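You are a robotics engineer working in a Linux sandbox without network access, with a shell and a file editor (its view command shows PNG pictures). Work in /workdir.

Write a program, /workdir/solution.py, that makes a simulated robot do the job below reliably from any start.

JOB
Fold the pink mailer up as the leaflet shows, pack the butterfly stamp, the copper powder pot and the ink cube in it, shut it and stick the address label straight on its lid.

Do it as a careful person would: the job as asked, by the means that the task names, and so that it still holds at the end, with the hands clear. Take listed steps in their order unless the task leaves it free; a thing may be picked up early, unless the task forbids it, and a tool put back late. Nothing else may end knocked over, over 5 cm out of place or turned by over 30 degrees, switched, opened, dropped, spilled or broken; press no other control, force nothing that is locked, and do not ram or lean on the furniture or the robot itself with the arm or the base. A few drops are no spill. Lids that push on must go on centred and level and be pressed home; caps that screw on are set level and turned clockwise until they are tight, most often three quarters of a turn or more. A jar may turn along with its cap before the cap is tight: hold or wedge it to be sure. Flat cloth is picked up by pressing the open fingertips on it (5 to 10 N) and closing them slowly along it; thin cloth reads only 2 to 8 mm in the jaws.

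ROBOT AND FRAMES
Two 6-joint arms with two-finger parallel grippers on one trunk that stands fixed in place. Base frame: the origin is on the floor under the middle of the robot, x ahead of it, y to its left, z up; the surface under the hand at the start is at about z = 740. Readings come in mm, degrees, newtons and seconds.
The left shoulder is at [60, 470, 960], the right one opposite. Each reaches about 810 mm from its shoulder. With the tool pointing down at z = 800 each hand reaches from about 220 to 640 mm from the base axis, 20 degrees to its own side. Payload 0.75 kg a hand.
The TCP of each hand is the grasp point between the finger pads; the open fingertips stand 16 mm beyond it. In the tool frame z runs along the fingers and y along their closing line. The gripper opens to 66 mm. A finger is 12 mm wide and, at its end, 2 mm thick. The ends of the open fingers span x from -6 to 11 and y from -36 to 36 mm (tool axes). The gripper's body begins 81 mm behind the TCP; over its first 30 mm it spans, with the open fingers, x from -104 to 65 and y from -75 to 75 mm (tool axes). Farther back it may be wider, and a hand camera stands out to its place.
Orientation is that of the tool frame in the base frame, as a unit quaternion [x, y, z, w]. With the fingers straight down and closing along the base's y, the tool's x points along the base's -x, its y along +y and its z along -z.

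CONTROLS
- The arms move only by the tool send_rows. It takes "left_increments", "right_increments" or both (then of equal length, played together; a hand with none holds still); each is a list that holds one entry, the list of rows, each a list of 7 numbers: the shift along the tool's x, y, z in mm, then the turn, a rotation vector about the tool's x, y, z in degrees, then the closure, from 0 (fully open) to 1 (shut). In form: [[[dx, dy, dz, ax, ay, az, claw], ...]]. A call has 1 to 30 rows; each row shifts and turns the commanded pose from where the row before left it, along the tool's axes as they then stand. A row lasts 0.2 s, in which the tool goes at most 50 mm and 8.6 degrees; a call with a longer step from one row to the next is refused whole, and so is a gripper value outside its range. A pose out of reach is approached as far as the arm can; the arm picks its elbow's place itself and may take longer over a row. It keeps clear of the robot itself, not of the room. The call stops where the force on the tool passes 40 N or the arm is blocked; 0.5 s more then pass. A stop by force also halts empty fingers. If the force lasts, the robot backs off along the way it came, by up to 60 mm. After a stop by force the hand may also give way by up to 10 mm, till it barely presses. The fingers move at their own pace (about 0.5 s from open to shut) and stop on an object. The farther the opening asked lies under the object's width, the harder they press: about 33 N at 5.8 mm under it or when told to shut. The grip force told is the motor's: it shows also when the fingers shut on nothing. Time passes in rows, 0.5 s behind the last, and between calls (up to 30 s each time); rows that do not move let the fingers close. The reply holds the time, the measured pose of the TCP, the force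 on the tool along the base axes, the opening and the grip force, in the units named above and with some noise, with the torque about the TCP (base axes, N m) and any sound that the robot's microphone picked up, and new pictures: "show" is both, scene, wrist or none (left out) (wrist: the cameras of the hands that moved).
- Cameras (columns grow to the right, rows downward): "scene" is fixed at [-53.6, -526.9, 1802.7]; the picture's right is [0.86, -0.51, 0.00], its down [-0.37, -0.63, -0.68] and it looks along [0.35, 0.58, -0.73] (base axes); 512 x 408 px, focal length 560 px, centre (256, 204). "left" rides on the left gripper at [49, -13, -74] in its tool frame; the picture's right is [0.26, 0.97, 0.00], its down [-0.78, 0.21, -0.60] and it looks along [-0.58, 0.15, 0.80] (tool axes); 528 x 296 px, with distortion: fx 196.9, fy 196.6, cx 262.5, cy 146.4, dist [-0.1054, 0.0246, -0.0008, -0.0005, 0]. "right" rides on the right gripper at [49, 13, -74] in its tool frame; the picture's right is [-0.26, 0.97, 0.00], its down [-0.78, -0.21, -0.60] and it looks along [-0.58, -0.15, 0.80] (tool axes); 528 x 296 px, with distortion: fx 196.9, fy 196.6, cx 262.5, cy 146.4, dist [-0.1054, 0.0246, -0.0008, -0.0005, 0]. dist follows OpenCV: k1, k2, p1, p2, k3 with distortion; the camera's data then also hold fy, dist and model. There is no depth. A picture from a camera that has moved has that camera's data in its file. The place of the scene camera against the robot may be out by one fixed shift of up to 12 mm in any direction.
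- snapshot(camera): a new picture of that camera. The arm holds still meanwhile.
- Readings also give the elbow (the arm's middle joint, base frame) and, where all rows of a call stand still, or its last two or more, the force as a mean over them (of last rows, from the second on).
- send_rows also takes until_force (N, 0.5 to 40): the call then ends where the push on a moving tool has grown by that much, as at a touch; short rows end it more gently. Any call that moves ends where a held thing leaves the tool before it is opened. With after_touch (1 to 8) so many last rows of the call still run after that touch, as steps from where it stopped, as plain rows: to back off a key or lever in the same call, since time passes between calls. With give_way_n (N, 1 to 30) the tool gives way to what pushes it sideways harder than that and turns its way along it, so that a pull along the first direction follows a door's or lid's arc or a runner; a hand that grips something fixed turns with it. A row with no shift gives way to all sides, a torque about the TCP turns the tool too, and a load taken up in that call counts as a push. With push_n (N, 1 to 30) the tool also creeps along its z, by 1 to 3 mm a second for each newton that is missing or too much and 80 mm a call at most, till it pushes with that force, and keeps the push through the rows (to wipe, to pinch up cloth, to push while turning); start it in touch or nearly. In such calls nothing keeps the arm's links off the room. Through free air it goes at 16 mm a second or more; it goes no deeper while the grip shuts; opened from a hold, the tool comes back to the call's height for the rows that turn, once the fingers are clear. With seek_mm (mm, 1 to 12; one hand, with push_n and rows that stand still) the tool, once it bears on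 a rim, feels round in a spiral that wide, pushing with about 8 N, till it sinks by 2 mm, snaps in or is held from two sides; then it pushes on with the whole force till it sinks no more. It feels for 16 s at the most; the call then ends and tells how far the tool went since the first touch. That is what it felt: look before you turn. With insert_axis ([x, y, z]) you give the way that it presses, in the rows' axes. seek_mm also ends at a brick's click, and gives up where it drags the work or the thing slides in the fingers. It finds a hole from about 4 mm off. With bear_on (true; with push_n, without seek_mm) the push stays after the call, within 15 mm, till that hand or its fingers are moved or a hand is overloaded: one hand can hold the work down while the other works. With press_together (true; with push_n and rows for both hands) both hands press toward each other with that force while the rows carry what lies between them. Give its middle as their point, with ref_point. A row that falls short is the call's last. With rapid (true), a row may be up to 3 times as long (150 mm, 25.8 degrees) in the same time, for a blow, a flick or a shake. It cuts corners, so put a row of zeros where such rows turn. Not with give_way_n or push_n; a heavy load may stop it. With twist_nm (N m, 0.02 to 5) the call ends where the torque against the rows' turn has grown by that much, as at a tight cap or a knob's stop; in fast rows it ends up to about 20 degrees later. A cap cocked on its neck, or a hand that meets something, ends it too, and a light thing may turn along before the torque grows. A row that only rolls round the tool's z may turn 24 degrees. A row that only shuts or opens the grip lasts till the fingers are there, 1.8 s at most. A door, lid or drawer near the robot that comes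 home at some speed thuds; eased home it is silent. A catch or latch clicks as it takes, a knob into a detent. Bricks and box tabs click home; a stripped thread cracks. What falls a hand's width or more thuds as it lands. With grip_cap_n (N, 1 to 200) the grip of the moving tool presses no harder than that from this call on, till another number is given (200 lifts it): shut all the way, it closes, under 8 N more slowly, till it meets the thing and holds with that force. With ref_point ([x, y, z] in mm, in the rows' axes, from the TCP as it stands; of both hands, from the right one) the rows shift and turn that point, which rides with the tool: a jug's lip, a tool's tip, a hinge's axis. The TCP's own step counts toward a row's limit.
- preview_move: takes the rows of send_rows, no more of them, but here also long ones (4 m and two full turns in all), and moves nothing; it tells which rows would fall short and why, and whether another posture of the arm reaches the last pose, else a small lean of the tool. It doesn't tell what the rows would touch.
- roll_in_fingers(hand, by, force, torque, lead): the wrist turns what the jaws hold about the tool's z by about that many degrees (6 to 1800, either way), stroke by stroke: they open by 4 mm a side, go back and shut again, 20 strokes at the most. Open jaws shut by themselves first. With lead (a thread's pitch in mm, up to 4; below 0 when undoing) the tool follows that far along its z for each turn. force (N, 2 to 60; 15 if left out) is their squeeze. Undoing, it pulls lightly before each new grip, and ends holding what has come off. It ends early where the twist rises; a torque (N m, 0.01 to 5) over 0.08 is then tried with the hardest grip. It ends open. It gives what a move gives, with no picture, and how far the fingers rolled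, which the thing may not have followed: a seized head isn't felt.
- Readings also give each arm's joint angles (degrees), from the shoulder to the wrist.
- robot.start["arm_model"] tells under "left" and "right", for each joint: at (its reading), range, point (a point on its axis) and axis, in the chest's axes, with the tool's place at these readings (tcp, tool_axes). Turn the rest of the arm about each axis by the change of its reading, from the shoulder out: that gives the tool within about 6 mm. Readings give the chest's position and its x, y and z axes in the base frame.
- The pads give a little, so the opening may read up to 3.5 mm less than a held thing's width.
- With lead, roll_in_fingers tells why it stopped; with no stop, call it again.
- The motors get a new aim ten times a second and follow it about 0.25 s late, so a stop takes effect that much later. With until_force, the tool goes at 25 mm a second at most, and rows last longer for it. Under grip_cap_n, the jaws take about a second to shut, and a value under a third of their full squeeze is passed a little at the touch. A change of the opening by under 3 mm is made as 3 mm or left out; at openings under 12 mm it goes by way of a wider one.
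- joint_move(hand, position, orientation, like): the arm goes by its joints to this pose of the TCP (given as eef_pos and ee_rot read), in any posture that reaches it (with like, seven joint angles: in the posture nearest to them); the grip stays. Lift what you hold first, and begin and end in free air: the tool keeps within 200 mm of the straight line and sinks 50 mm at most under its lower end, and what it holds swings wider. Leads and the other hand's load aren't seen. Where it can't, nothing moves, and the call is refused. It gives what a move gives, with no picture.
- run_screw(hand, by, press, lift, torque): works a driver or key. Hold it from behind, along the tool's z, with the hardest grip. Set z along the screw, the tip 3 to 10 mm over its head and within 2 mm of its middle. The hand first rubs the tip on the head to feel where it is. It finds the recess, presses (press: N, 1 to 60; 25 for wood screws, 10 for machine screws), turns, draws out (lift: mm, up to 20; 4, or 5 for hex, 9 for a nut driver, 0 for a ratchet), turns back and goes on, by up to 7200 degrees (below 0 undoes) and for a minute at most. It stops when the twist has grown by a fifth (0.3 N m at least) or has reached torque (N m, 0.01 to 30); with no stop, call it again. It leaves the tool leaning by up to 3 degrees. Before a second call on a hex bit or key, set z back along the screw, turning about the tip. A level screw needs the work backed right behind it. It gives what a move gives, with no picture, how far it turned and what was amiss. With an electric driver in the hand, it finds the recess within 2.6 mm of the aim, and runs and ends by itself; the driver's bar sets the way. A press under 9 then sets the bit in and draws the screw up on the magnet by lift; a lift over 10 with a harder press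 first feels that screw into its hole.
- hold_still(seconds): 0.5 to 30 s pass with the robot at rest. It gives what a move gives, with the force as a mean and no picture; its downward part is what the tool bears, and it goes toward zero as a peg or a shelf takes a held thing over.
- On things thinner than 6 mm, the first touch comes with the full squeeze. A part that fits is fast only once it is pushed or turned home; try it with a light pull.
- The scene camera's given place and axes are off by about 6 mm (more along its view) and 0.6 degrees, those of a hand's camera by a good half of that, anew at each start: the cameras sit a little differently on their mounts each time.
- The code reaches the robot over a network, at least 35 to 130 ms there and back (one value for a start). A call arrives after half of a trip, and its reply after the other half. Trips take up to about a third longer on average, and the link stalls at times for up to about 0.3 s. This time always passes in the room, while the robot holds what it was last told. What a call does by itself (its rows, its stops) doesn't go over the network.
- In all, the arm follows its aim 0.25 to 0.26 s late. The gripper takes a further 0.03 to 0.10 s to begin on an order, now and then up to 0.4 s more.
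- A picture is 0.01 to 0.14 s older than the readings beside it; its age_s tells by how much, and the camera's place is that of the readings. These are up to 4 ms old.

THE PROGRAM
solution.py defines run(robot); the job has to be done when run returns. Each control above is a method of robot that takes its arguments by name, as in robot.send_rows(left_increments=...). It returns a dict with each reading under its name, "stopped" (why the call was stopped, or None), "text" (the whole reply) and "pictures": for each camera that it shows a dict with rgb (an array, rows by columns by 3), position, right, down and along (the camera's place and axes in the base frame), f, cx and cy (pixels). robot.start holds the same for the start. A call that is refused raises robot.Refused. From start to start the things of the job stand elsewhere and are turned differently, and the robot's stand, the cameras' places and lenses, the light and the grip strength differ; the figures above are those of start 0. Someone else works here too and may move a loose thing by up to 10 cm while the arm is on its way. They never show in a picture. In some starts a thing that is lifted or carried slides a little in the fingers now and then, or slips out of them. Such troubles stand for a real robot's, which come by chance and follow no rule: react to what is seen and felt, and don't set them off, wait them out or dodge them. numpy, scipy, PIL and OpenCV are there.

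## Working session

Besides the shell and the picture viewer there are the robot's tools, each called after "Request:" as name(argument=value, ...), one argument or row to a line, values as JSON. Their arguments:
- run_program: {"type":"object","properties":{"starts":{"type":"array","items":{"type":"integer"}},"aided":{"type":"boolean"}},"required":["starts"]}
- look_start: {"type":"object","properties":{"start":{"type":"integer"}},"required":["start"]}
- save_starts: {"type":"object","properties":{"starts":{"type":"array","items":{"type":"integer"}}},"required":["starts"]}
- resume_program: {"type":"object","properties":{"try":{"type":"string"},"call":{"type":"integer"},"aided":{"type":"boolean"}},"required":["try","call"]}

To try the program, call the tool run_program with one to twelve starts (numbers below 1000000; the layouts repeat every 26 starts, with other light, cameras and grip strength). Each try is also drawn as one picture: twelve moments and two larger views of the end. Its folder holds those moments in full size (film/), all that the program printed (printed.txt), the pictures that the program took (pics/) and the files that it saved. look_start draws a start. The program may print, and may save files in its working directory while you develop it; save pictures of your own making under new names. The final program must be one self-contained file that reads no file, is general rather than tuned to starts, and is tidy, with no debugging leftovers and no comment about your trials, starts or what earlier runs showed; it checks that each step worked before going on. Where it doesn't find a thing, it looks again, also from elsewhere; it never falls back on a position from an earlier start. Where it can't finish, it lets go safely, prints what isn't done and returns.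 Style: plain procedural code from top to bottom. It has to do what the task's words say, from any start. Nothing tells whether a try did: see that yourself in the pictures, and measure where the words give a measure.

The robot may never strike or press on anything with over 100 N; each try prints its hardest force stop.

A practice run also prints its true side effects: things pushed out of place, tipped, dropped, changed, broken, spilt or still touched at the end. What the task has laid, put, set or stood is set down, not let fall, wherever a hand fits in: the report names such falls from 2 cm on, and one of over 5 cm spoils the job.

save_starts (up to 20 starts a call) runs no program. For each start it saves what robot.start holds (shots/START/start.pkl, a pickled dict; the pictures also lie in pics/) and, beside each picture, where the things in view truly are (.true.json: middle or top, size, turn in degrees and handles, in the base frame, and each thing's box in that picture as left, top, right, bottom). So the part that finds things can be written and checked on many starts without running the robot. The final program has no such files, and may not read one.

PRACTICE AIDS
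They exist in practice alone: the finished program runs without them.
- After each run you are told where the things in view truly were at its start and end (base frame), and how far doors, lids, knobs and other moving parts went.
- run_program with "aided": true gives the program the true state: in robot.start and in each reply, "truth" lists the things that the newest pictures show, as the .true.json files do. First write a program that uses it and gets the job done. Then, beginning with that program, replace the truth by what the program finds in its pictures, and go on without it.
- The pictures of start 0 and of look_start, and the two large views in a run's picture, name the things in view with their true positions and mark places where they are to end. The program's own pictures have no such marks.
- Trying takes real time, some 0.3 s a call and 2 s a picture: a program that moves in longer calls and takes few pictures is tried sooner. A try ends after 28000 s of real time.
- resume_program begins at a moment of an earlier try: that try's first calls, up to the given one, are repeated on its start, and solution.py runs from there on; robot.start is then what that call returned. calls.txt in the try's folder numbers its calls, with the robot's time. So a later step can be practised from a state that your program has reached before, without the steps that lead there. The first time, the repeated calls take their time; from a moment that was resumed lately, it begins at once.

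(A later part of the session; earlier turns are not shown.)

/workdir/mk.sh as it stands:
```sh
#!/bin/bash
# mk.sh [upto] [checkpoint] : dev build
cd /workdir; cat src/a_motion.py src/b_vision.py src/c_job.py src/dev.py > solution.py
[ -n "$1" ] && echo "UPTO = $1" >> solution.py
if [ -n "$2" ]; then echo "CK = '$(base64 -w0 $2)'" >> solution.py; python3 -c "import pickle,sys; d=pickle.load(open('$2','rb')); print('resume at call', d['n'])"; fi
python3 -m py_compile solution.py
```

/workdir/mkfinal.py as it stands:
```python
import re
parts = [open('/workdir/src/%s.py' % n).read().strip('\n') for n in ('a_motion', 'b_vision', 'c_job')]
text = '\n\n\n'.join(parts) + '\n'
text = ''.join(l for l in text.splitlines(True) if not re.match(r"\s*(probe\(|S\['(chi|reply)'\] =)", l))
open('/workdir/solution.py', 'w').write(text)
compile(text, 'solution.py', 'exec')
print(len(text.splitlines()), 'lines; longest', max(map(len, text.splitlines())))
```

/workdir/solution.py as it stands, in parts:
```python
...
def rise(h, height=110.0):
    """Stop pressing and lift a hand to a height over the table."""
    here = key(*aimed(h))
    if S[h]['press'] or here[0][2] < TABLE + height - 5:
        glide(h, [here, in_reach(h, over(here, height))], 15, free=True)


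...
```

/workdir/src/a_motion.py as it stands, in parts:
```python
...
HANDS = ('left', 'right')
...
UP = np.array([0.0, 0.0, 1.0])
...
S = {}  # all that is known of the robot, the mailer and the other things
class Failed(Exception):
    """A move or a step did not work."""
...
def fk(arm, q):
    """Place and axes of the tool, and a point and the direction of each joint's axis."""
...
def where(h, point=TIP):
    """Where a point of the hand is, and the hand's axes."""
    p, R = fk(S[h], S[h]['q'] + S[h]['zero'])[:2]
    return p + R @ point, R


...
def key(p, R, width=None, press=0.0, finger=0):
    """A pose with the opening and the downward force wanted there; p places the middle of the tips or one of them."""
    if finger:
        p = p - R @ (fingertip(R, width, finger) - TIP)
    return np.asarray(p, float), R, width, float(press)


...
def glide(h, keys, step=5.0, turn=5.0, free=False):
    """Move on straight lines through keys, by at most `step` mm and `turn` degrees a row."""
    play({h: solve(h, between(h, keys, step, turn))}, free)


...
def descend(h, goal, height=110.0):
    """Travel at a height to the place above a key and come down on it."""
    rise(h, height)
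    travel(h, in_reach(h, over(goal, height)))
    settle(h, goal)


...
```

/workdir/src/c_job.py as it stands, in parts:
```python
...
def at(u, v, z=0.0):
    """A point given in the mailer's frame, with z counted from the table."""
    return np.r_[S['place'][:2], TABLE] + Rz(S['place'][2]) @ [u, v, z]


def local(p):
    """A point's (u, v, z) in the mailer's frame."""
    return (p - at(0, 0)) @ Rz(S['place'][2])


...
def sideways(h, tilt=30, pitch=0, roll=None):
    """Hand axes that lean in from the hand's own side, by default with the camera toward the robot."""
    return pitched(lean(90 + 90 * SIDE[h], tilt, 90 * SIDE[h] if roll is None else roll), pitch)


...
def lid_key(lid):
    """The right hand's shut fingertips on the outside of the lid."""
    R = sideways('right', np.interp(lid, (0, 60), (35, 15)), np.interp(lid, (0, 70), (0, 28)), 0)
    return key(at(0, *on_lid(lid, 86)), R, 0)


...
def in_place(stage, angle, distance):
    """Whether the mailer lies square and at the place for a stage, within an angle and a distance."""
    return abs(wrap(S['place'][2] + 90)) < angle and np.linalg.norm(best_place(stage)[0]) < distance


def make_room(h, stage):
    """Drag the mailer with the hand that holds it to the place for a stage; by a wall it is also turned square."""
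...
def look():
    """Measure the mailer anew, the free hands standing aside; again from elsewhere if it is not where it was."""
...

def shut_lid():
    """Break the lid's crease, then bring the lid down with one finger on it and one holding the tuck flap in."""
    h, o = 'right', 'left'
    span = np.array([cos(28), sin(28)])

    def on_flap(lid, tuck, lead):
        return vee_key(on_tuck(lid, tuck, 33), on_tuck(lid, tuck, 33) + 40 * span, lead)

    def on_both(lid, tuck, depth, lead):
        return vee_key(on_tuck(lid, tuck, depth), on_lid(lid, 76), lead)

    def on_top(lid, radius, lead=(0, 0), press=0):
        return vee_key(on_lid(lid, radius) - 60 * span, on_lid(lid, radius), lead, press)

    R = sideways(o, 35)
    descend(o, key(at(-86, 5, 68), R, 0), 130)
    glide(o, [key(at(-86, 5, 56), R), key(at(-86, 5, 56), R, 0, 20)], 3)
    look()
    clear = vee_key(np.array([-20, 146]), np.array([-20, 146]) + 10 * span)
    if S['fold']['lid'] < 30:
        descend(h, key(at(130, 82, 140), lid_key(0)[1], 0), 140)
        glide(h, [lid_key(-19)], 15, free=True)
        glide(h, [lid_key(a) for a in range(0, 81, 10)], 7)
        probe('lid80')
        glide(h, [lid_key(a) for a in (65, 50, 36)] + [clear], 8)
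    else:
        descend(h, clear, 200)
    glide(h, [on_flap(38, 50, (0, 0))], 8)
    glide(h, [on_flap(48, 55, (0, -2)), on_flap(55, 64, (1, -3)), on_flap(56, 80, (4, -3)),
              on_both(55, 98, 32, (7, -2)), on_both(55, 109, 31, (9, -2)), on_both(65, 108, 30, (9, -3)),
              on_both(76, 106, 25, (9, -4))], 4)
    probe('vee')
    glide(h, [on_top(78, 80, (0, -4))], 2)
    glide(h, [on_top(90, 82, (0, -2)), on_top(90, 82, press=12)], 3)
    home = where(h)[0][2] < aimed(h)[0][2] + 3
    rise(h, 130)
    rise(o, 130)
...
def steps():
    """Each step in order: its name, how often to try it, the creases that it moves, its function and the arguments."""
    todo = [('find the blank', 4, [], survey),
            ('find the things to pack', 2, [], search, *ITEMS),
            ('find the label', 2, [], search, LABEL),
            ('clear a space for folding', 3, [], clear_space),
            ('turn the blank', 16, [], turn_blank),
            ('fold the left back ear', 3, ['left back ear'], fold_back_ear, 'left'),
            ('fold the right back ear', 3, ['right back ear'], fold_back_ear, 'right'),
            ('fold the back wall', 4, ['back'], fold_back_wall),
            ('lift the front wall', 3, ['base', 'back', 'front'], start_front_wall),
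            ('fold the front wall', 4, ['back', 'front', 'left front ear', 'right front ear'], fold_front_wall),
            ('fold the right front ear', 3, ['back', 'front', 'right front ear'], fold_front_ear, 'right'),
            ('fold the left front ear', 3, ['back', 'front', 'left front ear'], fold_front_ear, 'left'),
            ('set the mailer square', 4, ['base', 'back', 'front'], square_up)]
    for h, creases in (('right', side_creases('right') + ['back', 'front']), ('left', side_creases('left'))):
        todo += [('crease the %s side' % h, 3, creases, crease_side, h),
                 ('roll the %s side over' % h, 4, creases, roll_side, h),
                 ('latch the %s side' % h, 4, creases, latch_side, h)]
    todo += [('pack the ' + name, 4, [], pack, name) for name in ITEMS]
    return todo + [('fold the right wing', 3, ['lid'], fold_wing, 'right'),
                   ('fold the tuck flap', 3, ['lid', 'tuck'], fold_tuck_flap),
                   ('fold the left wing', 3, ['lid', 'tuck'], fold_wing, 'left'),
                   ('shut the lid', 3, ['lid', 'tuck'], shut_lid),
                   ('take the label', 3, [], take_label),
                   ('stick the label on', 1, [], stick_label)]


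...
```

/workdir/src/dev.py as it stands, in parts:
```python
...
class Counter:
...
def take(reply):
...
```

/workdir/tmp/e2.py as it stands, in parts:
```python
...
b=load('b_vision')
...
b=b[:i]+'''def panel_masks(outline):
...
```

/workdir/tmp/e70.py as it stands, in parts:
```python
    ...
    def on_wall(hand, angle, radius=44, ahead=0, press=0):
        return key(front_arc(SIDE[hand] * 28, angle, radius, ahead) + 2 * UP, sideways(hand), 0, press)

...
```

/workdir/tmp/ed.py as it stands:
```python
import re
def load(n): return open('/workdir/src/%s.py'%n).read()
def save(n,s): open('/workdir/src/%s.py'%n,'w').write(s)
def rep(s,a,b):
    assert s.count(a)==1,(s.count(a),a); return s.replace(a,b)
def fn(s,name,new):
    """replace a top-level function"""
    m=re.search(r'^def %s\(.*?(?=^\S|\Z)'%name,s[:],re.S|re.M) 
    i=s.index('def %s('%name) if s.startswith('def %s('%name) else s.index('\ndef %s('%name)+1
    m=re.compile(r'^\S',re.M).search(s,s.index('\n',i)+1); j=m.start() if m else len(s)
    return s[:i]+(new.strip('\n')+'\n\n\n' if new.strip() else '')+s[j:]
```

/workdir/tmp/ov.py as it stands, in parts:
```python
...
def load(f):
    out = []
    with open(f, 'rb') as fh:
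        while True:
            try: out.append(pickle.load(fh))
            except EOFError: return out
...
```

```bash
cd /workdir && cat runs/094_start1024/printed.txt | cut -c1-200 | tail -40; head -c 1500 runs/094_start1024/solution.py;  cat tmp/seq.py; cat tmp/log.py
```

```text
 568 [408.   2. -94.] Lout=90 Ltop=81 Lin=98 Lbe=89 Lwing=101 F=90 B=90 Rwing=93 tuck=55 Lfe=89 | moved [-1.  0. -3.] err [ 1.  -1.  -1.1]  | look:1227
 569 pin [-104.7  -16.9   25.1] [-2.3, 1.6, 2.0]
 573   probe behind  [-1.  1.  1.] Lout=90 Ltop=81 Lin=98 tuck=55 Lwing=101 Rwing=93 F=90 B=90 Rtop=92 | l off [-0. -1. -1.] w0.0 r off [ 0. -0. -0.] w0.0 CLICK
 575   probe lid0    [-5.  1. -1.] Lout=90 Ltop=81 Lin=98 tuck=55 lid=3 Lwing=101 Rwing=93 F=90 B=90 Rtop=92 | l off [-1. -1. -1.] w0.0 r off [ 2.  2. -2.] w0.0 CLICK
 575 pin [-105.2  -17.8   23.9] [-1.7, 1.4, 2.4] [14.6, 10.8, -1.7]
 577   probe lid20   [-24.   4.  -4.] Lout=90 Ltop=81 Lin=98 tuck=55 lid=7 Lwing=101 Rwing=93 B=91 F=90 Rtop=92 | l off [-1. -1. -2.] w0.0 r off [1. 3. 1.] w0.0 CLICK
 577 pin [-105.3  -17.9   23.6] [-1.7, 1.9, 1.5] [12.1, 9.7, -0.8]
 579   probe lid40   [-36.   7.  -7.] Lout=90 Ltop=81 Lin=98 lid=16 tuck=55 Lwing=101 Rwing=93 B=92 Rtop=92 F=90 | l off [-1. -1. -2.] w0.0 r off [0. 6. 8.] w0.0 CLICK
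 579 pin [-105.3  -18.    23.4] [-2.2, 1.4, 1.8] [9.0, 9.1, 1.1]
 581   probe lid60   [-40.   8.  -8.] lid=37 Lout=90 Lin=98 Ltop=81 tuck=55 Lwing=101 Rwing=93 B=92 Rtop=92 F=90 | l off [-1. -1. -2.] w0.0 r off [-1.  3.  7.] w0.0 CLICK
 581 pin [-105.3  -17.9   23.3] [-1.0, 0.4, 1.6] [2.1, 0.7, 4.9]
 583   probe lid80   [-40.   8.  -8.] lid=59 Lout=90 Lin=98 Ltop=81 Lwing=101 tuck=55 Rwing=93 B=92 F=90 Rtop=92 | l off [-1. -1. -2.] w0.0 r off [-2.  2. 10.] w0.0 CLICK
 583 pin [-105.4  -18.    23.1] [-2.8, 1.2, 2.9] [1.2, 2.1, 8.3]

"""Fold the pink mailer, pack the stamp, the pot and the ink cube, shut the lid and stick the label on.

The hands' cameras find the flat blank, and its outline serves to calibrate both arms. A model of the mailer's panels
is then fitted to new pictures after each fold. One hand holds the card while the other folds it, each crease well
past square, since the card springs back. The list in steps() is the plan; each step checks its result and is
repeated if need be.

Lengths are in mm, forces in N, and angles in degrees except those of the joints. The mailer's own frame has its
origin in the middle of the base, u across the width to the right and v toward the lid.
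"""
import re

import cv2
import numpy as np
from scipy.optimize import least_squares, minimize
from scipy.spatial import cKDTree
from scipy.spatial.transform import Rotation

HANDS = ('left', 'right')
SIDE = {'left': -1, 'right': 1}
JOINTS = [0, 1, 3, 4, 5, 6]  # the joints that move, of the seven readings
STIFFNESS = np.array([137, 210, 315, 51, 106, 20]) * 1000.0  # N mm per radian
TABLE = 740.0
CARD = 2.8  # the card's thickness
TIP = np.array([4.0, 0.0, 16.0])  # between the fingertips, in the tool's frame
UP = np.array([0.0, 0.0, 1.0])
LID = 54.5  # v of the upright lid
FEEDER = 75.0  # height of the label in its feeder
LABEL_U = 22.0  # u of the label's middle on the lid
TRUST = 12.0  # weight of what is expected of the mailer against what the pictures show
STAMP, POT, CUBE, LABEL, TRAY = 'butterfly stamp', 'coimport sys
L = [l.split() for l in open('runs/%s/calls.txt' % sys.argv[1])]
a = int(sys.argv[2]); b = int(sys.argv[3]) if len(sys.argv) > 3 else len(L)
out = []
for p, l in zip(L[a - 2:b], L[a - 1:b]):
    d = float(l[1]) - float(p[1])
    out.append(('\n' if l[3] == 'snapshot' and p[3] != 'snapshot' else '') + ('%s:PIC' % l[0] if l[3] == 'snapshot' else '%.1f%s' % (d, 'H' * (l[3] == 'hold_still'))))
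print(' '.join(out))
import pickle,sys,glob,numpy as np
d=glob.glob(f'/workdir/runs/{sys.argv[1]}*')[0]
f=open(d+'/log.pkl','rb'); a,b=int(sys.argv[2]),int(sys.argv[3]); hs=sys.argv[4:] or ['left','right']
def s(v): return '%4.0f %4.0f %4.0f'%tuple(v)
while True:
    try: r=pickle.load(f)
    except EOFError: break
    if a<=r['n']<=b: print(r['n'],*['| %s %s off %s P%2.0f F %s w%2.0f'%(h[0],s(r[h]['tip']),s(r[h]['off']),r[h]['press'],s(r[h]['F']),r[h]['w']) for h in hs],'<'.join(r['by'].split('<')[-2:]))
```

```bash
cd /workdir && cat > tmp/pins.py <<'E'
import pickle,sys,glob,numpy as np
np.set_printoptions(precision=0,suppress=True)
for f in sorted(glob.glob('/workdir/runs/*/log.pkl')):
    run=f.split('/')[-2]
    if int(run[:3])<int(sys.argv[1]): continue
    fh=open(f,'rb'); L=[]
    while True:
        try: r=pickle.load(fh)
        except EOFError: break
        if 'shut_lid' in r['by'] and r['left']['press']>10: L.append(r)
    if len(L)>4:
        T=np.array([r['left']['tip'] for r in L])
        print('%-14s'%run,'before look',T[0],'after',T[4],'last',T[-2],'F',L[4]['left']['F'])
E
python3 tmp/pins.py 76
```

```text
076_start12    before look [-86.   5.  55.] after [-85.   6.  55.] last [-85.   5.  55.] F [ 2. -1. 26.]
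076_start17    before look [-86.   5.  58.] after [-86.   4.  58.] last [-86.   4.  58.] F [-1. -0. 27.]
076_start18    before look [-86.   6.  57.] after [-86.   5.  57.] last [-86.   7.  58.] F [-1. -3. 29.]
076_start24    before look [-86.   5.  58.] after [-86.   3.  58.] last [-85.   4.  58.] F [-1. -3. 28.]
076_start25    before look [-86.   4.  56.] after [-85.   5.  56.] last [-85.   6.  56.] F [ 1. -0. 27.]
076_start4     before look [-87.   5.  58.] after [-88.   5.  58.] last [-86.   6.  58.] F [-2. -1. 28.]
077_start27    before look [-87.   4.  55.] after [-89.   4.  55.] last [-89.   4.  55.] F [ 1.  1. 26.]
077_start28    before look [-86.   6.  57.] after [-87.   5.  58.] last [-87.   5.  58.] F [-2.  0. 26.]
077_start33    before look [-88.   6.  54.] after [-88.   8.  54.] last [-89.   8.  54.] F [ 1.  0. 26.]
077_start34    before look [-87.   6.  56.] after [-88.   6.  56.] last [-95.  -4.  34.] F [ 0. -1. 26.]
077_start36    before look [-86.   4.  55.] after [-87.   4.  55.] last [-91.   4.  54.] F [ 1.  1. 24.]
077_start39    before look [-85.   5.  58.] after [-86.   5.  58.] last [-86.   5.  58.] F [-1. -2. 27.]
078_start31    before look [-85.   7.  57.] after [-85.   7.  57.] last [-86.   7.  57.] F [ 3.  1. 25.]
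078_start40    before look [-86.   4.  57.] after [-87.   4.  57.] last [-87.   4.  56.] F [-1. -3. 28.]
078_start41    before look [-84.   4.  58.] after [-84.   4.  58.] last [-84.   4.  58.] F [ 0.  2. 28.]
078_start42    before look [-84.   5.  58.] after [-85.   3.  58.] last [-84.   4.  58.] F [-1.  1. 27.]
078_start46    before look [-86.   7.  58.] after [-86.   6.  58.] last [-88.   7.  58.] F [ 4.  3. 26.]
078_start48    before look [-86.   4.  59.] after [-87.   4.  59.] last [-87.   4.  59.] F [-2. -2. 31.]
078_start49    before look [-85.   5.  58.] after [-86.   3.  58.] last [-87.   4.  58.] F [ 0.  3. 28.]
079_start49    before look [-88.   7.  56.] after [-89.   2.  56.] last [-89.   2.  56.] F [ 0.  1. 26.]
091_start1015  before look [-84.   4.  55.] after [-86.  -4.  55.] last [-86.  -4.  55.] F [-1. -1. 27.]
091_start1016  before look [-85.   7.  57.] after [-88.   4.  57.] last [-88.   3.  57.] F [ 2.  4. 26.]
091_start1017  before look [-88.   4.  56.] after [-92.  -0.  56.] last [-98.  -1.  50.] F [ 1. -1. 28.]
091_start1018  before look [-86.   6.  56.] after [-87.   4.  56.] last [-87.   4.  56.] F [ 1.  3. 26.]
093_start1023  before look [-85.   4.  57.] after [-84.  -3.  57.] last [-86.  -2.  57.] F [ 2.  0. 27.]
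093_start1024  before look [-86.   3.  54.] after [-87.   1.  54.] last [-87.   1.  54.] F [ 1.  1. 24.]
```

```bash
cd /workdir && cat > tmp/homes.py <<'E'
import pickle,sys,glob,numpy as np
np.set_printoptions(precision=1,suppress=True)
out=[]
for f in sorted(glob.glob('/workdir/runs/*/log.pkl')):
    run=f.split('/')[-2]
    if int(run[:3])<int(sys.argv[1]): continue
    fh=open(f,'rb')
    while True:
        try: r=pickle.load(fh)
        except EOFError: break
        if 'shut_lid' in r['by'] and r['right']['press']>10: out.append('%s:%.1f'%(run.split('start')[1],r['right']['off'][2]))
print(*out)
E
python3 tmp/homes.py 76; cat runs/092_start1023/calls.txt | wc -l; python3 tmp/seq.py 092_start1023 600 | cut -c1-400 | tail -12
```

```text
12:-5.0 17:-4.5 18:-4.9 24:-4.3 25:-4.9 4:-3.0 27:-2.3 28:-3.0 33:-4.9 34:-4.0 36:12.3 39:-4.4 31:-3.6 40:-1.9 41:-3.1 42:-3.0 46:-5.8 48:-5.1 49:-4.3 49:-3.9 1015:-2.5 1016:-3.0 1017:-4.8 1018:-4.3 1023:-4.3 1024:-3.3
688
600:PIC 601:PIC 602:PIC 4.8 1.0 2.2 1.1 1.6 0.9 1.0 5.6 1.7 2.4 1.0 5.2 5.7 3.0 2.4 1.5 1.2 2.1 5.2 2.4 3.2 3.1 
625:PIC 4.4 1.0 3.2 5.2 3.8 1.2 5.6 1.2 3.7 2.8 3.6 3.9 3.6 2.4 
640:PIC 641:PIC 3.8 2.2 
644:PIC 645:PIC 4.2 2.4 0.9 3.2 2.0 
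651:PIC 2.9 2.2 1.0 0.9 1.4 5.6 0.7 3.8 1.4 3.5 4.0 2.7 2.6 
665:PIC 666:PIC 4.6 2.3 1.0 3.4 
671:PIC 3.3 2.2 1.1 0.9 1.2 5.6 1.6 3.8 1.2 3.6 3.9 2.8 2.6 1.0H 1.6 
687:PIC 688:PIC
```

```bash
cd /workdir && python3 - <<'E'
import sys; sys.path.insert(0,'tmp')
from ed import *
s=load('c_job')
s=rep(s,'''def shut_lid():''','''def on_wall(limit):
    """Whether the left fingertips press on top of the left wall, within a limit of its middle."""
    u, _, z = local(where('left')[0])
    return S['left']['press'] > 0 and abs(u + 84.5) < limit and z > 51


def hold_tray():
    """Hold the tray down on top of its left wall, out of the lid's way, and drag it back to its place if need be."""
    h = 'left'
    for _ in range(7):
        look()
        if not on_wall(4):
            p, R = at(-84, 5, 56), sideways(h, 35)
            descend(h, key(p + 12 * UP, R, 0), 75 if S[h]['press'] else 130)
            glide(h, [key(p, R), key(p, R, 0, 20)], 3)
        elif in_place('tray', 180, 30):
            return
        else:
            make_room(h, 'tray')
    raise Failed('the fingers do not stay on the wall')


def shut_lid():''')
s=rep(s,"""    R = sideways(o, 35)
    descend(o, key(at(-86, 5, 68), R, 0), 130)
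    glide(o, [key(at(-86, 5, 56), R), key(at(-86, 5, 56), R, 0, 20)], 3)
    look()
""","""    hold_tray()
""")
s=rep(s,"""        glide(h, [lid_key(a) for a in (65, 50, 36)] + [clear], 8)
""","""        glide(h, [lid_key(a) for a in (65, 50, 36)] + [clear], 8)
        S['fold']['lid'] = 40
        if not on_wall(9):
            return False
""")
s=rep(s,"('shut the lid', 3,","('shut the lid', 4,")
save('c_job',s)
E
diff <(python3 - <<'E'
print(open('/workdir/runs/094_start1024/solution.py').read())
E
) <(cat src/a_motion.py src/b_vision.py src/c_job.py src/dev.py) | tail -50 | cut -c1-160
```

```text
<     descend(o, key(at(-86, 5, 68), R, 0), 130)
<     glide(o, [key(at(-86, 5, 56), R), key(at(-86, 5, 56), R, 0, 20)], 3)
<     look()
---
>     hold_tray()
1994a2038,2040
>         S['fold']['lid'] = 40
>         if not on_wall(9):
>             return False
2073c2119
<             ('turn the blank', 10, [], turn_blank),
---
>             ('turn the blank', 16, [], turn_blank),
2090c2136
<                    ('shut the lid', 3, ['lid', 'tuck'], shut_lid),
---
>                    ('shut the lid', 4, ['lid', 'tuck'], shut_lid),
2281c2327
<         S.clear(); S.update(packed=[], goals={n: i['goal'] for n, i in ITEMS.items()}); S.update(d['S']); first = d['k'] + 1
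---
>         S.clear(); S.update(packed=[], goals={n: i['goal'] for n, i in ITEMS.items()}); S.update(d['S']); [S[h].setdefault('gain', np.ones(3)) for h in HANDS]
2304,2331d2349
< UPTO = 25
< CK = 'gASV0CEAAAAAAAB9lCiMAVOUfZQojAVwbGFjZZSMFm51bXB5Ll9jb3JlLm11bHRpYXJyYXmUjAxfcmVjb25zdHJ1Y3SUk5SMBW51bXB5lIwHbmRhcnJheZSTlEsAhZRDAWKUh5RSlChLAUsDhZRoB4wF
< def run(robot):
<     import base64
<     d = pickle.loads(base64.b64decode(CK))
<     S.clear(); S.update(d['S']); S['robot'] = Counter(robot, 565)
<     take(S['robot'].hold_still(seconds=0.5))
<     for h in HANDS:
<         a = S[h]
<         a.update(aim=a['q'].copy(), cmd=fk(a, a['q'] + a['bias'])[:2], way=np.zeros(6), opening=min(66, a['width']), holds=None)
<     S['left']['press'] = 20
<     S['creases'] = ['lid', 'tuck']
<     def counted():
<         h, o = 'right', 'left'
<         look()
<         view('left')
<         note('pin', local_tip(o), S['reply']['left_wrist_force'])
<         descend(h, key(at(130, 82, 140), lid_key(0)[1], 0), 140)
<         glide(h, [lid_key(-19)], 15, free=True)
<         probe('behind')
<         for a in range(0, 81, 20):
<             glide(h, [lid_key(a - 10), lid_key(a)], 7)
<             probe('lid%d' % a)
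<             note('pin', local_tip(o), S['reply']['left_wrist_force'], S['reply']['right_wrist_force'])
<         view('left')
<     counted()
<     print(open('notes.txt').read())
< 
```

```bash
cd /workdir && python3 tmp/seq.py 092_start1024 555 | cut -c1-300; cat > tmp/resync.py <<'E'

_run = run
def run(robot):
    """Resume an unaided try with the knowledge of an aided one."""
    global CK
    import base64
    d = pickle.loads(base64.b64decode(CK))
    S.clear(); S.update(d['S']); S['robot'] = Counter(robot, N0)
    take(S['robot'].hold_still(seconds=0.5))
    for h in HANDS:
        a = S[h]
        a.update(aim=a['q'].copy(), cmd=fk(a, a['q'] + a['bias'])[:2], way=np.zeros(6), opening=min(66, a['width']), holds=None)
    PATCH()
    CK = base64.b64encode(pickle.dumps(dict(d, n=N0 + 1, S={a: v for a, v in S.items() if a not in ('robot', 'reply')})))
    _run(robot)
E
```

```text
3.0 2.4 1.6 1.2 2.4 5.2 2.4 1.0 3.4 3.2 
565:PIC 4.2 1.0 1.0 1.0 3.2 5.2 3.9 1.2 6.1 1.2 3.8 2.8 3.6 4.0 3.6 2.4 
582:PIC 583:PIC 3.8 2.2 
586:PIC 587:PIC 4.3 2.4 3.4 1.9 
592:PIC 3.3 2.1 1.2 5.7 1.1 3.8 2.0 3.6 4.0 3.0 2.6 
604:PIC 605:PIC 4.1 2.4 3.4 
609:PIC 3.3 2.2 1.0 1.0 1.2 6.1 1.2 3.8 1.8 3.6 4.0 3.0 2.6 
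623:PIC 624:PIC
```

```bash
cd /workdir && ./mk.sh 25 runs/093_start1024/ck_24.pkl && cat tmp/resync.py >> solution.py && cat >> solution.py <<'E'
N0 = 565
def PATCH():
    S['left']['press'] = 20
# first pass: believe the bad pin, so that the box is dragged; then the recovery has to work
_hold, COUNT = hold_tray, [0]
def hold_tray():
    COUNT[0] += 1
    return look() if COUNT[0] == 1 else _hold()
E
```

```text
resume at call 612
```

Request:
resume_program(
  try="092_start1024",
  call=565,
  aided=true,
)

```text
start 1024: the program ran to its end; ended at 1275 s after 34 calls; force stops 0; side effects: none; picture: runs/098_start1024/film.png
truly, at the start (base frame, mm): pink mailer middle [316.0, -63.0, 741.0], turned -88.0 degrees; butterfly stamp middle [586.0, 356.0, 752.0], turned -90.0 degrees; pink mailer inside top [320.0, -63.0, 743.0], turned -88.0 degrees; copper powder pot middle [471.0, 275.0, 758.0], turned -93.0 degrees; ink cube middle [518.0, 415.0, 750.0], turned 48.0 degrees; address label middle [407.0, -310.0, 815.0], turned -114.0 degrees; pink mailer front wall middle [239.0, -66.0, 741.0], turned to 0.0 degrees (shut 90.0, open 0.0); pink mailer right front ear middle [243.0, -173.0, 741.0], turned to -0.0 degrees (shut 90.0, open 0.0); pink mailer right outer wall middle [320.0, -178.0, 741.0], turned to -0.0 degrees (shut 90.0, open 0.0); pink mailer back wall middle [394.0, -60.0, 741.0], turned to -0.0 degrees (shut 90.0, open 0.0); pink mailer right wall top middle [321.0, -208.0, 741.0], turned to -0.0 degrees (shut 90.0, open 0.0); pink mailer left front ear middle [236.0, 41.0, 741.0], turned to -0.0 degrees (shut 90.0, open 0.0); pink mailer left outer wall middle [312.0, 52.0, 741.0], turned to -0.0 degrees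 (shut 90.0, open 0.0); pink mailer right back ear middle [397.0, -168.0, 741.0], turned to 0.0 degrees (shut 90.0, open 0.0); pink mailer right inner wall middle [322.0, -237.0, 741.0], turned to -0.0 degrees (shut 90.0, open 0.0); pink mailer left wall top middle [311.0, 82.0, 741.0], turned to -0.0 degrees (shut 90.0, open 0.0)
truly, at the end (base frame, mm): address label middle [407.0, -310.0, 815.0], turned -114.0 degrees; pink mailer right wall top middle [377.0, -76.0, 794.0], turned to 91.7 degrees (shut 90.0, open 0.0); pink mailer left wall top middle [403.0, 93.0, 794.0], turned to 94.8 degrees (shut 90.0, open 0.0); pink mailer right outer wall middle [376.0, -79.0, 768.0], turned to 89.5 degrees (shut 90.0, open 0.0); pink mailer right lid wing middle [379.0, -67.0, 773.0], turned to 93.0 degrees (shut 90.0, open 0.0); pink mailer right inner wall middle [377.0, -72.0, 769.0], turned to 87.5 degrees (shut 90.0, open 0.0); pink mailer left lid wing middle [402.0, 81.0, 774.0], turned to 101.1 degrees (shut 90.0, open 0.0); pink mailer left outer wall middle [404.0, 96.0, 768.0], turned to 89.5 degrees (shut 90.0, open 0.0); pink mailer left inner wall middle [403.0, 89.0, 768.0], turned to 84.4 degrees (shut 90.0, open 0.0); pink mailer lid middle [390.0, 8.0, 792.0], turned to 91.3 degrees (shut 90.0, open 0.0); pink mailer front wall middle [339.0, 16.0, 768.0], turned to 89.2 degrees (shut 90.0, open 0.0); pink mailer back wall middle [440.0, 0.0, 768.0], turned to 91.3 degrees (shut 90.0, open 0.0); label feeder middle [442.0, -325.0, 777.0], turned -114.0 degrees; mailer leaflet middle [687.0, 49.0, 873.0], turned -88.0 degrees
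truly, parts that move: pink mailer front wall turns from 90 (shut) to 0 (open) degrees: 0 at the start, 0 to 89.6 on the way, 89.2 at the end; pink mailer right front ear turns from 90 (shut) to 0 (open) degrees: -0 at the start, -0 to -0 on the way, -0 at the end; pink mailer right outer wall turns from 90 (shut) to 0 (open) degrees: -0 at the start, -0 to 89.5 on the way, 89.5 at the end; pink mailer back wall turns from 90 (shut) to 0 (open) degrees: -0 at the start, -0 to 91.5 on the way, 91.3 at the end; pink mailer right wall top turns from 90 (shut) to 0 (open) degrees: -0 at the start, -0 to 91.7 on the way, 91.7 at the end; pink mailer left front ear turns from 90 (shut) to 0 (open) degrees: -0 at the start, -0 to 89.4 on the way, 89.4 at the end; pink mailer left outer wall turns from 90 (shut) to 0 (open) degrees: -0 at the start, -0 to 89.5 on the way, 89.5 at the end; pink mailer right back ear turns from 90 (shut) to 0 (open) degrees: 0 at the start, 0 to 89.4 on the way, 89.4 at the end
step 25 (shut the lid) took 2 tries
ended after step 25, call 599, 84 s real
```

```bash
cd /workdir && cat > tmp/nn.sh <<'E'
#!/bin/bash
sed -E 's/\b(B|F|Lfe|Rfe|Lbe|Rbe|Lout|Rout|Lin|Rin|Ltop|Rtop)=[-0-9]+ //g' /workdir/runs/$1/notes.txt | cut -c1-${2:-170}
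E
chmod +x tmp/nn.sh; tmp/nn.sh 098_start1024; python3 tmp/log.py 098_start1024 575 600 left
```

```text
 566 == 25 shut the lid
 567 [408.   2. -94.] Lwing=101 Rwing=93 tuck=55 | moved [-1.  1. -3.] err [ 1. -1. -1.]  | shut_lid:2030
 572   probe lid80   [-34.   6.  -8.] lid=65 Lwing=101 tuck=55 Rwing=93 | l off [-1. -1. -2.] w0.0 r off [-2.  2.  9.] w0.0 CLICK
 575 [ 368.    8. -101.] Lwing=101 lid=32 tuck=55 Rwing=93 | moved [-40.   5.  -7.] err [-1. -1.  1.]  | shut_lid:2030
 581 [ 370.    7. -103.] Lwing=101 lid=32 tuck=55 Rwing=93 | moved [ 1. -0. -2.] err [ 0.  -1.  -0.9] tuck~47  | shut_lid:2030
 583 [ 391.    2. -103.] Lwing=101 lid=32 tuck=55 Rwing=93 | moved [-9. -3.  0.] err [-1. -1.  0.]  | shut_lid:2030
 588 TEXT ['stopped in row 3 (right hand): the held thing left the tool; the commanded pose is now the measured one']
 591   probe vee     [8. 1. 4.] tuck=103 Lwing=101 lid=78 Rwing=93 | l off [ 1. -5. -2.] w0.0 r off [-3. -5.  3.] w31.7 CLICK
 599 [ 397.    5. -100.] Rwing=93 Lwing=101 lid=91 tuck=88 | moved [6. 2. 3.] err [-1.   2.   0.3]  | shut_lid:2054
576 | l -107    6   63 off   -2   -3  -12 P 0 F   -1   -1   -7 w 0 hold_tray<shut_lid:2030
577 | l  -84    4   76 off    0   -1    1 P 0 F   -4   -9    2 w 0 hold_tray<shut_lid:2030
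578 | l  -84    6   68 off   -0    1    0 P 0 F   -2   -4    3 w 0 hold_tray<shut_lid:2030
579 | l  -86    5   54 off   -2    0   -2 P20 F    5    5   23 w 0 hold_tray<shut_lid:2030
580 | l  -85    5   54 off   -1   -0   -2 P20 F    5    4   26 w 0 hold_tray<shut_lid:2030
582 | l  -86   25   54 off    3   -7   -2 P20 F    5    5   17 w 0 hold_tray<shut_lid:2030
584 | l  -86    3   54 off    3   -7   -2 P20 F    4    5   16 w 0 descend<shut_lid:2042
585 | l  -86    3   54 off    2   -7   -2 P20 F    4    4   17 w 0 descend<shut_lid:2042
586 | l  -86    3   54 off    2   -7   -2 P20 F    4    4   16 w 0 glide<shut_lid:2043
587 | l  -86    3   54 off    2   -6   -2 P20 F    4    3   15 w 0 glide<shut_lid:2044
588 | l  -86    4   54 off    2   -5   -2 P20 F   -1   -0    2 w 0 glide<shut_lid:2044
589 | l  -87    4   54 off    1   -5   -2 P17 F    1   -3    3 w 0 glide<shut_lid:2044
590 | l  -87    4   54 off    1   -5   -2 P17 F    1   -2    3 w 0 glide<shut_lid:2044
592 | l  -88    5   54 off    1   -5   -2 P17 F    0   -1    3 w 0 glide<shut_lid:2048
593 | l  -88    5   54 off    1   -5   -2 P17 F    1   -1    3 w 0 glide<shut_lid:2049
594 | l  -88    5   54 off    1   -5   -2 P17 F    1   -2    3 w 0 rise<shut_lid:2051
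595 | l  -85    8  137 off    3   -2    7 P 0 F   -0    0   -6 w 0 rise<shut_lid:2052
596 | l -136 -104  203 off   -7    8    3 P 0 F    0   16   -2 w64 look<shut_lid:2054
597 | l -127 -112  203 off    7   -7    1 P 0 F    5    8   -1 w66 look<shut_lid:2054
```

```bash
cd /workdir && python3 - <<'E'
import sys; sys.path.insert(0,'tmp')
from ed import *
s=load('c_job')
s=rep(s,"""            descend(h, key(p + 12 * UP, R, 0), 75 if S[h]['press'] else 130)
""","""            descend(h, key(p + 12 * UP, R, 0), 130)
""")
s=rep(s,"""            make_room(h, 'tray')
    raise Failed('the fingers do not stay""","""            make_room(h, 'tray')
            rise(h)
    raise Failed('the fingers do not stay""")
s=rep(s,"""    for _ in range(7):
        look()
        if not on_wall""","""    for _ in range(8):
        look()
        if not on_wall""")
save('c_job',s)
E
python3 mkfinal.py && python3 tmp/lint.py | grep -v "unused local"; cp solution.py tmp/solution_099.py; rm -rf tmp/src_099; cp -r src tmp/src_099
```

```text
2136 lines; longest 120
undefined []
unused ['panel_edge', 'panel_masks', 'run']
dups []
keys ['carrying', 'clicked', 'creases', 'ear', 'far', 'fold', 'goals', 'heel', 'latched', 'left', 'near', 'packed', 'place', 'robot', 'seen']
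[]
blank runs 0 tight defs ['rotv', 'take', 'edge_points', 'view', 'read_card', 'pink_edge', 'patch', 'at', 'needs', 'park', 'survey', 'fold_back_ear', 'place_tray', 'label_key', 'steps']
```

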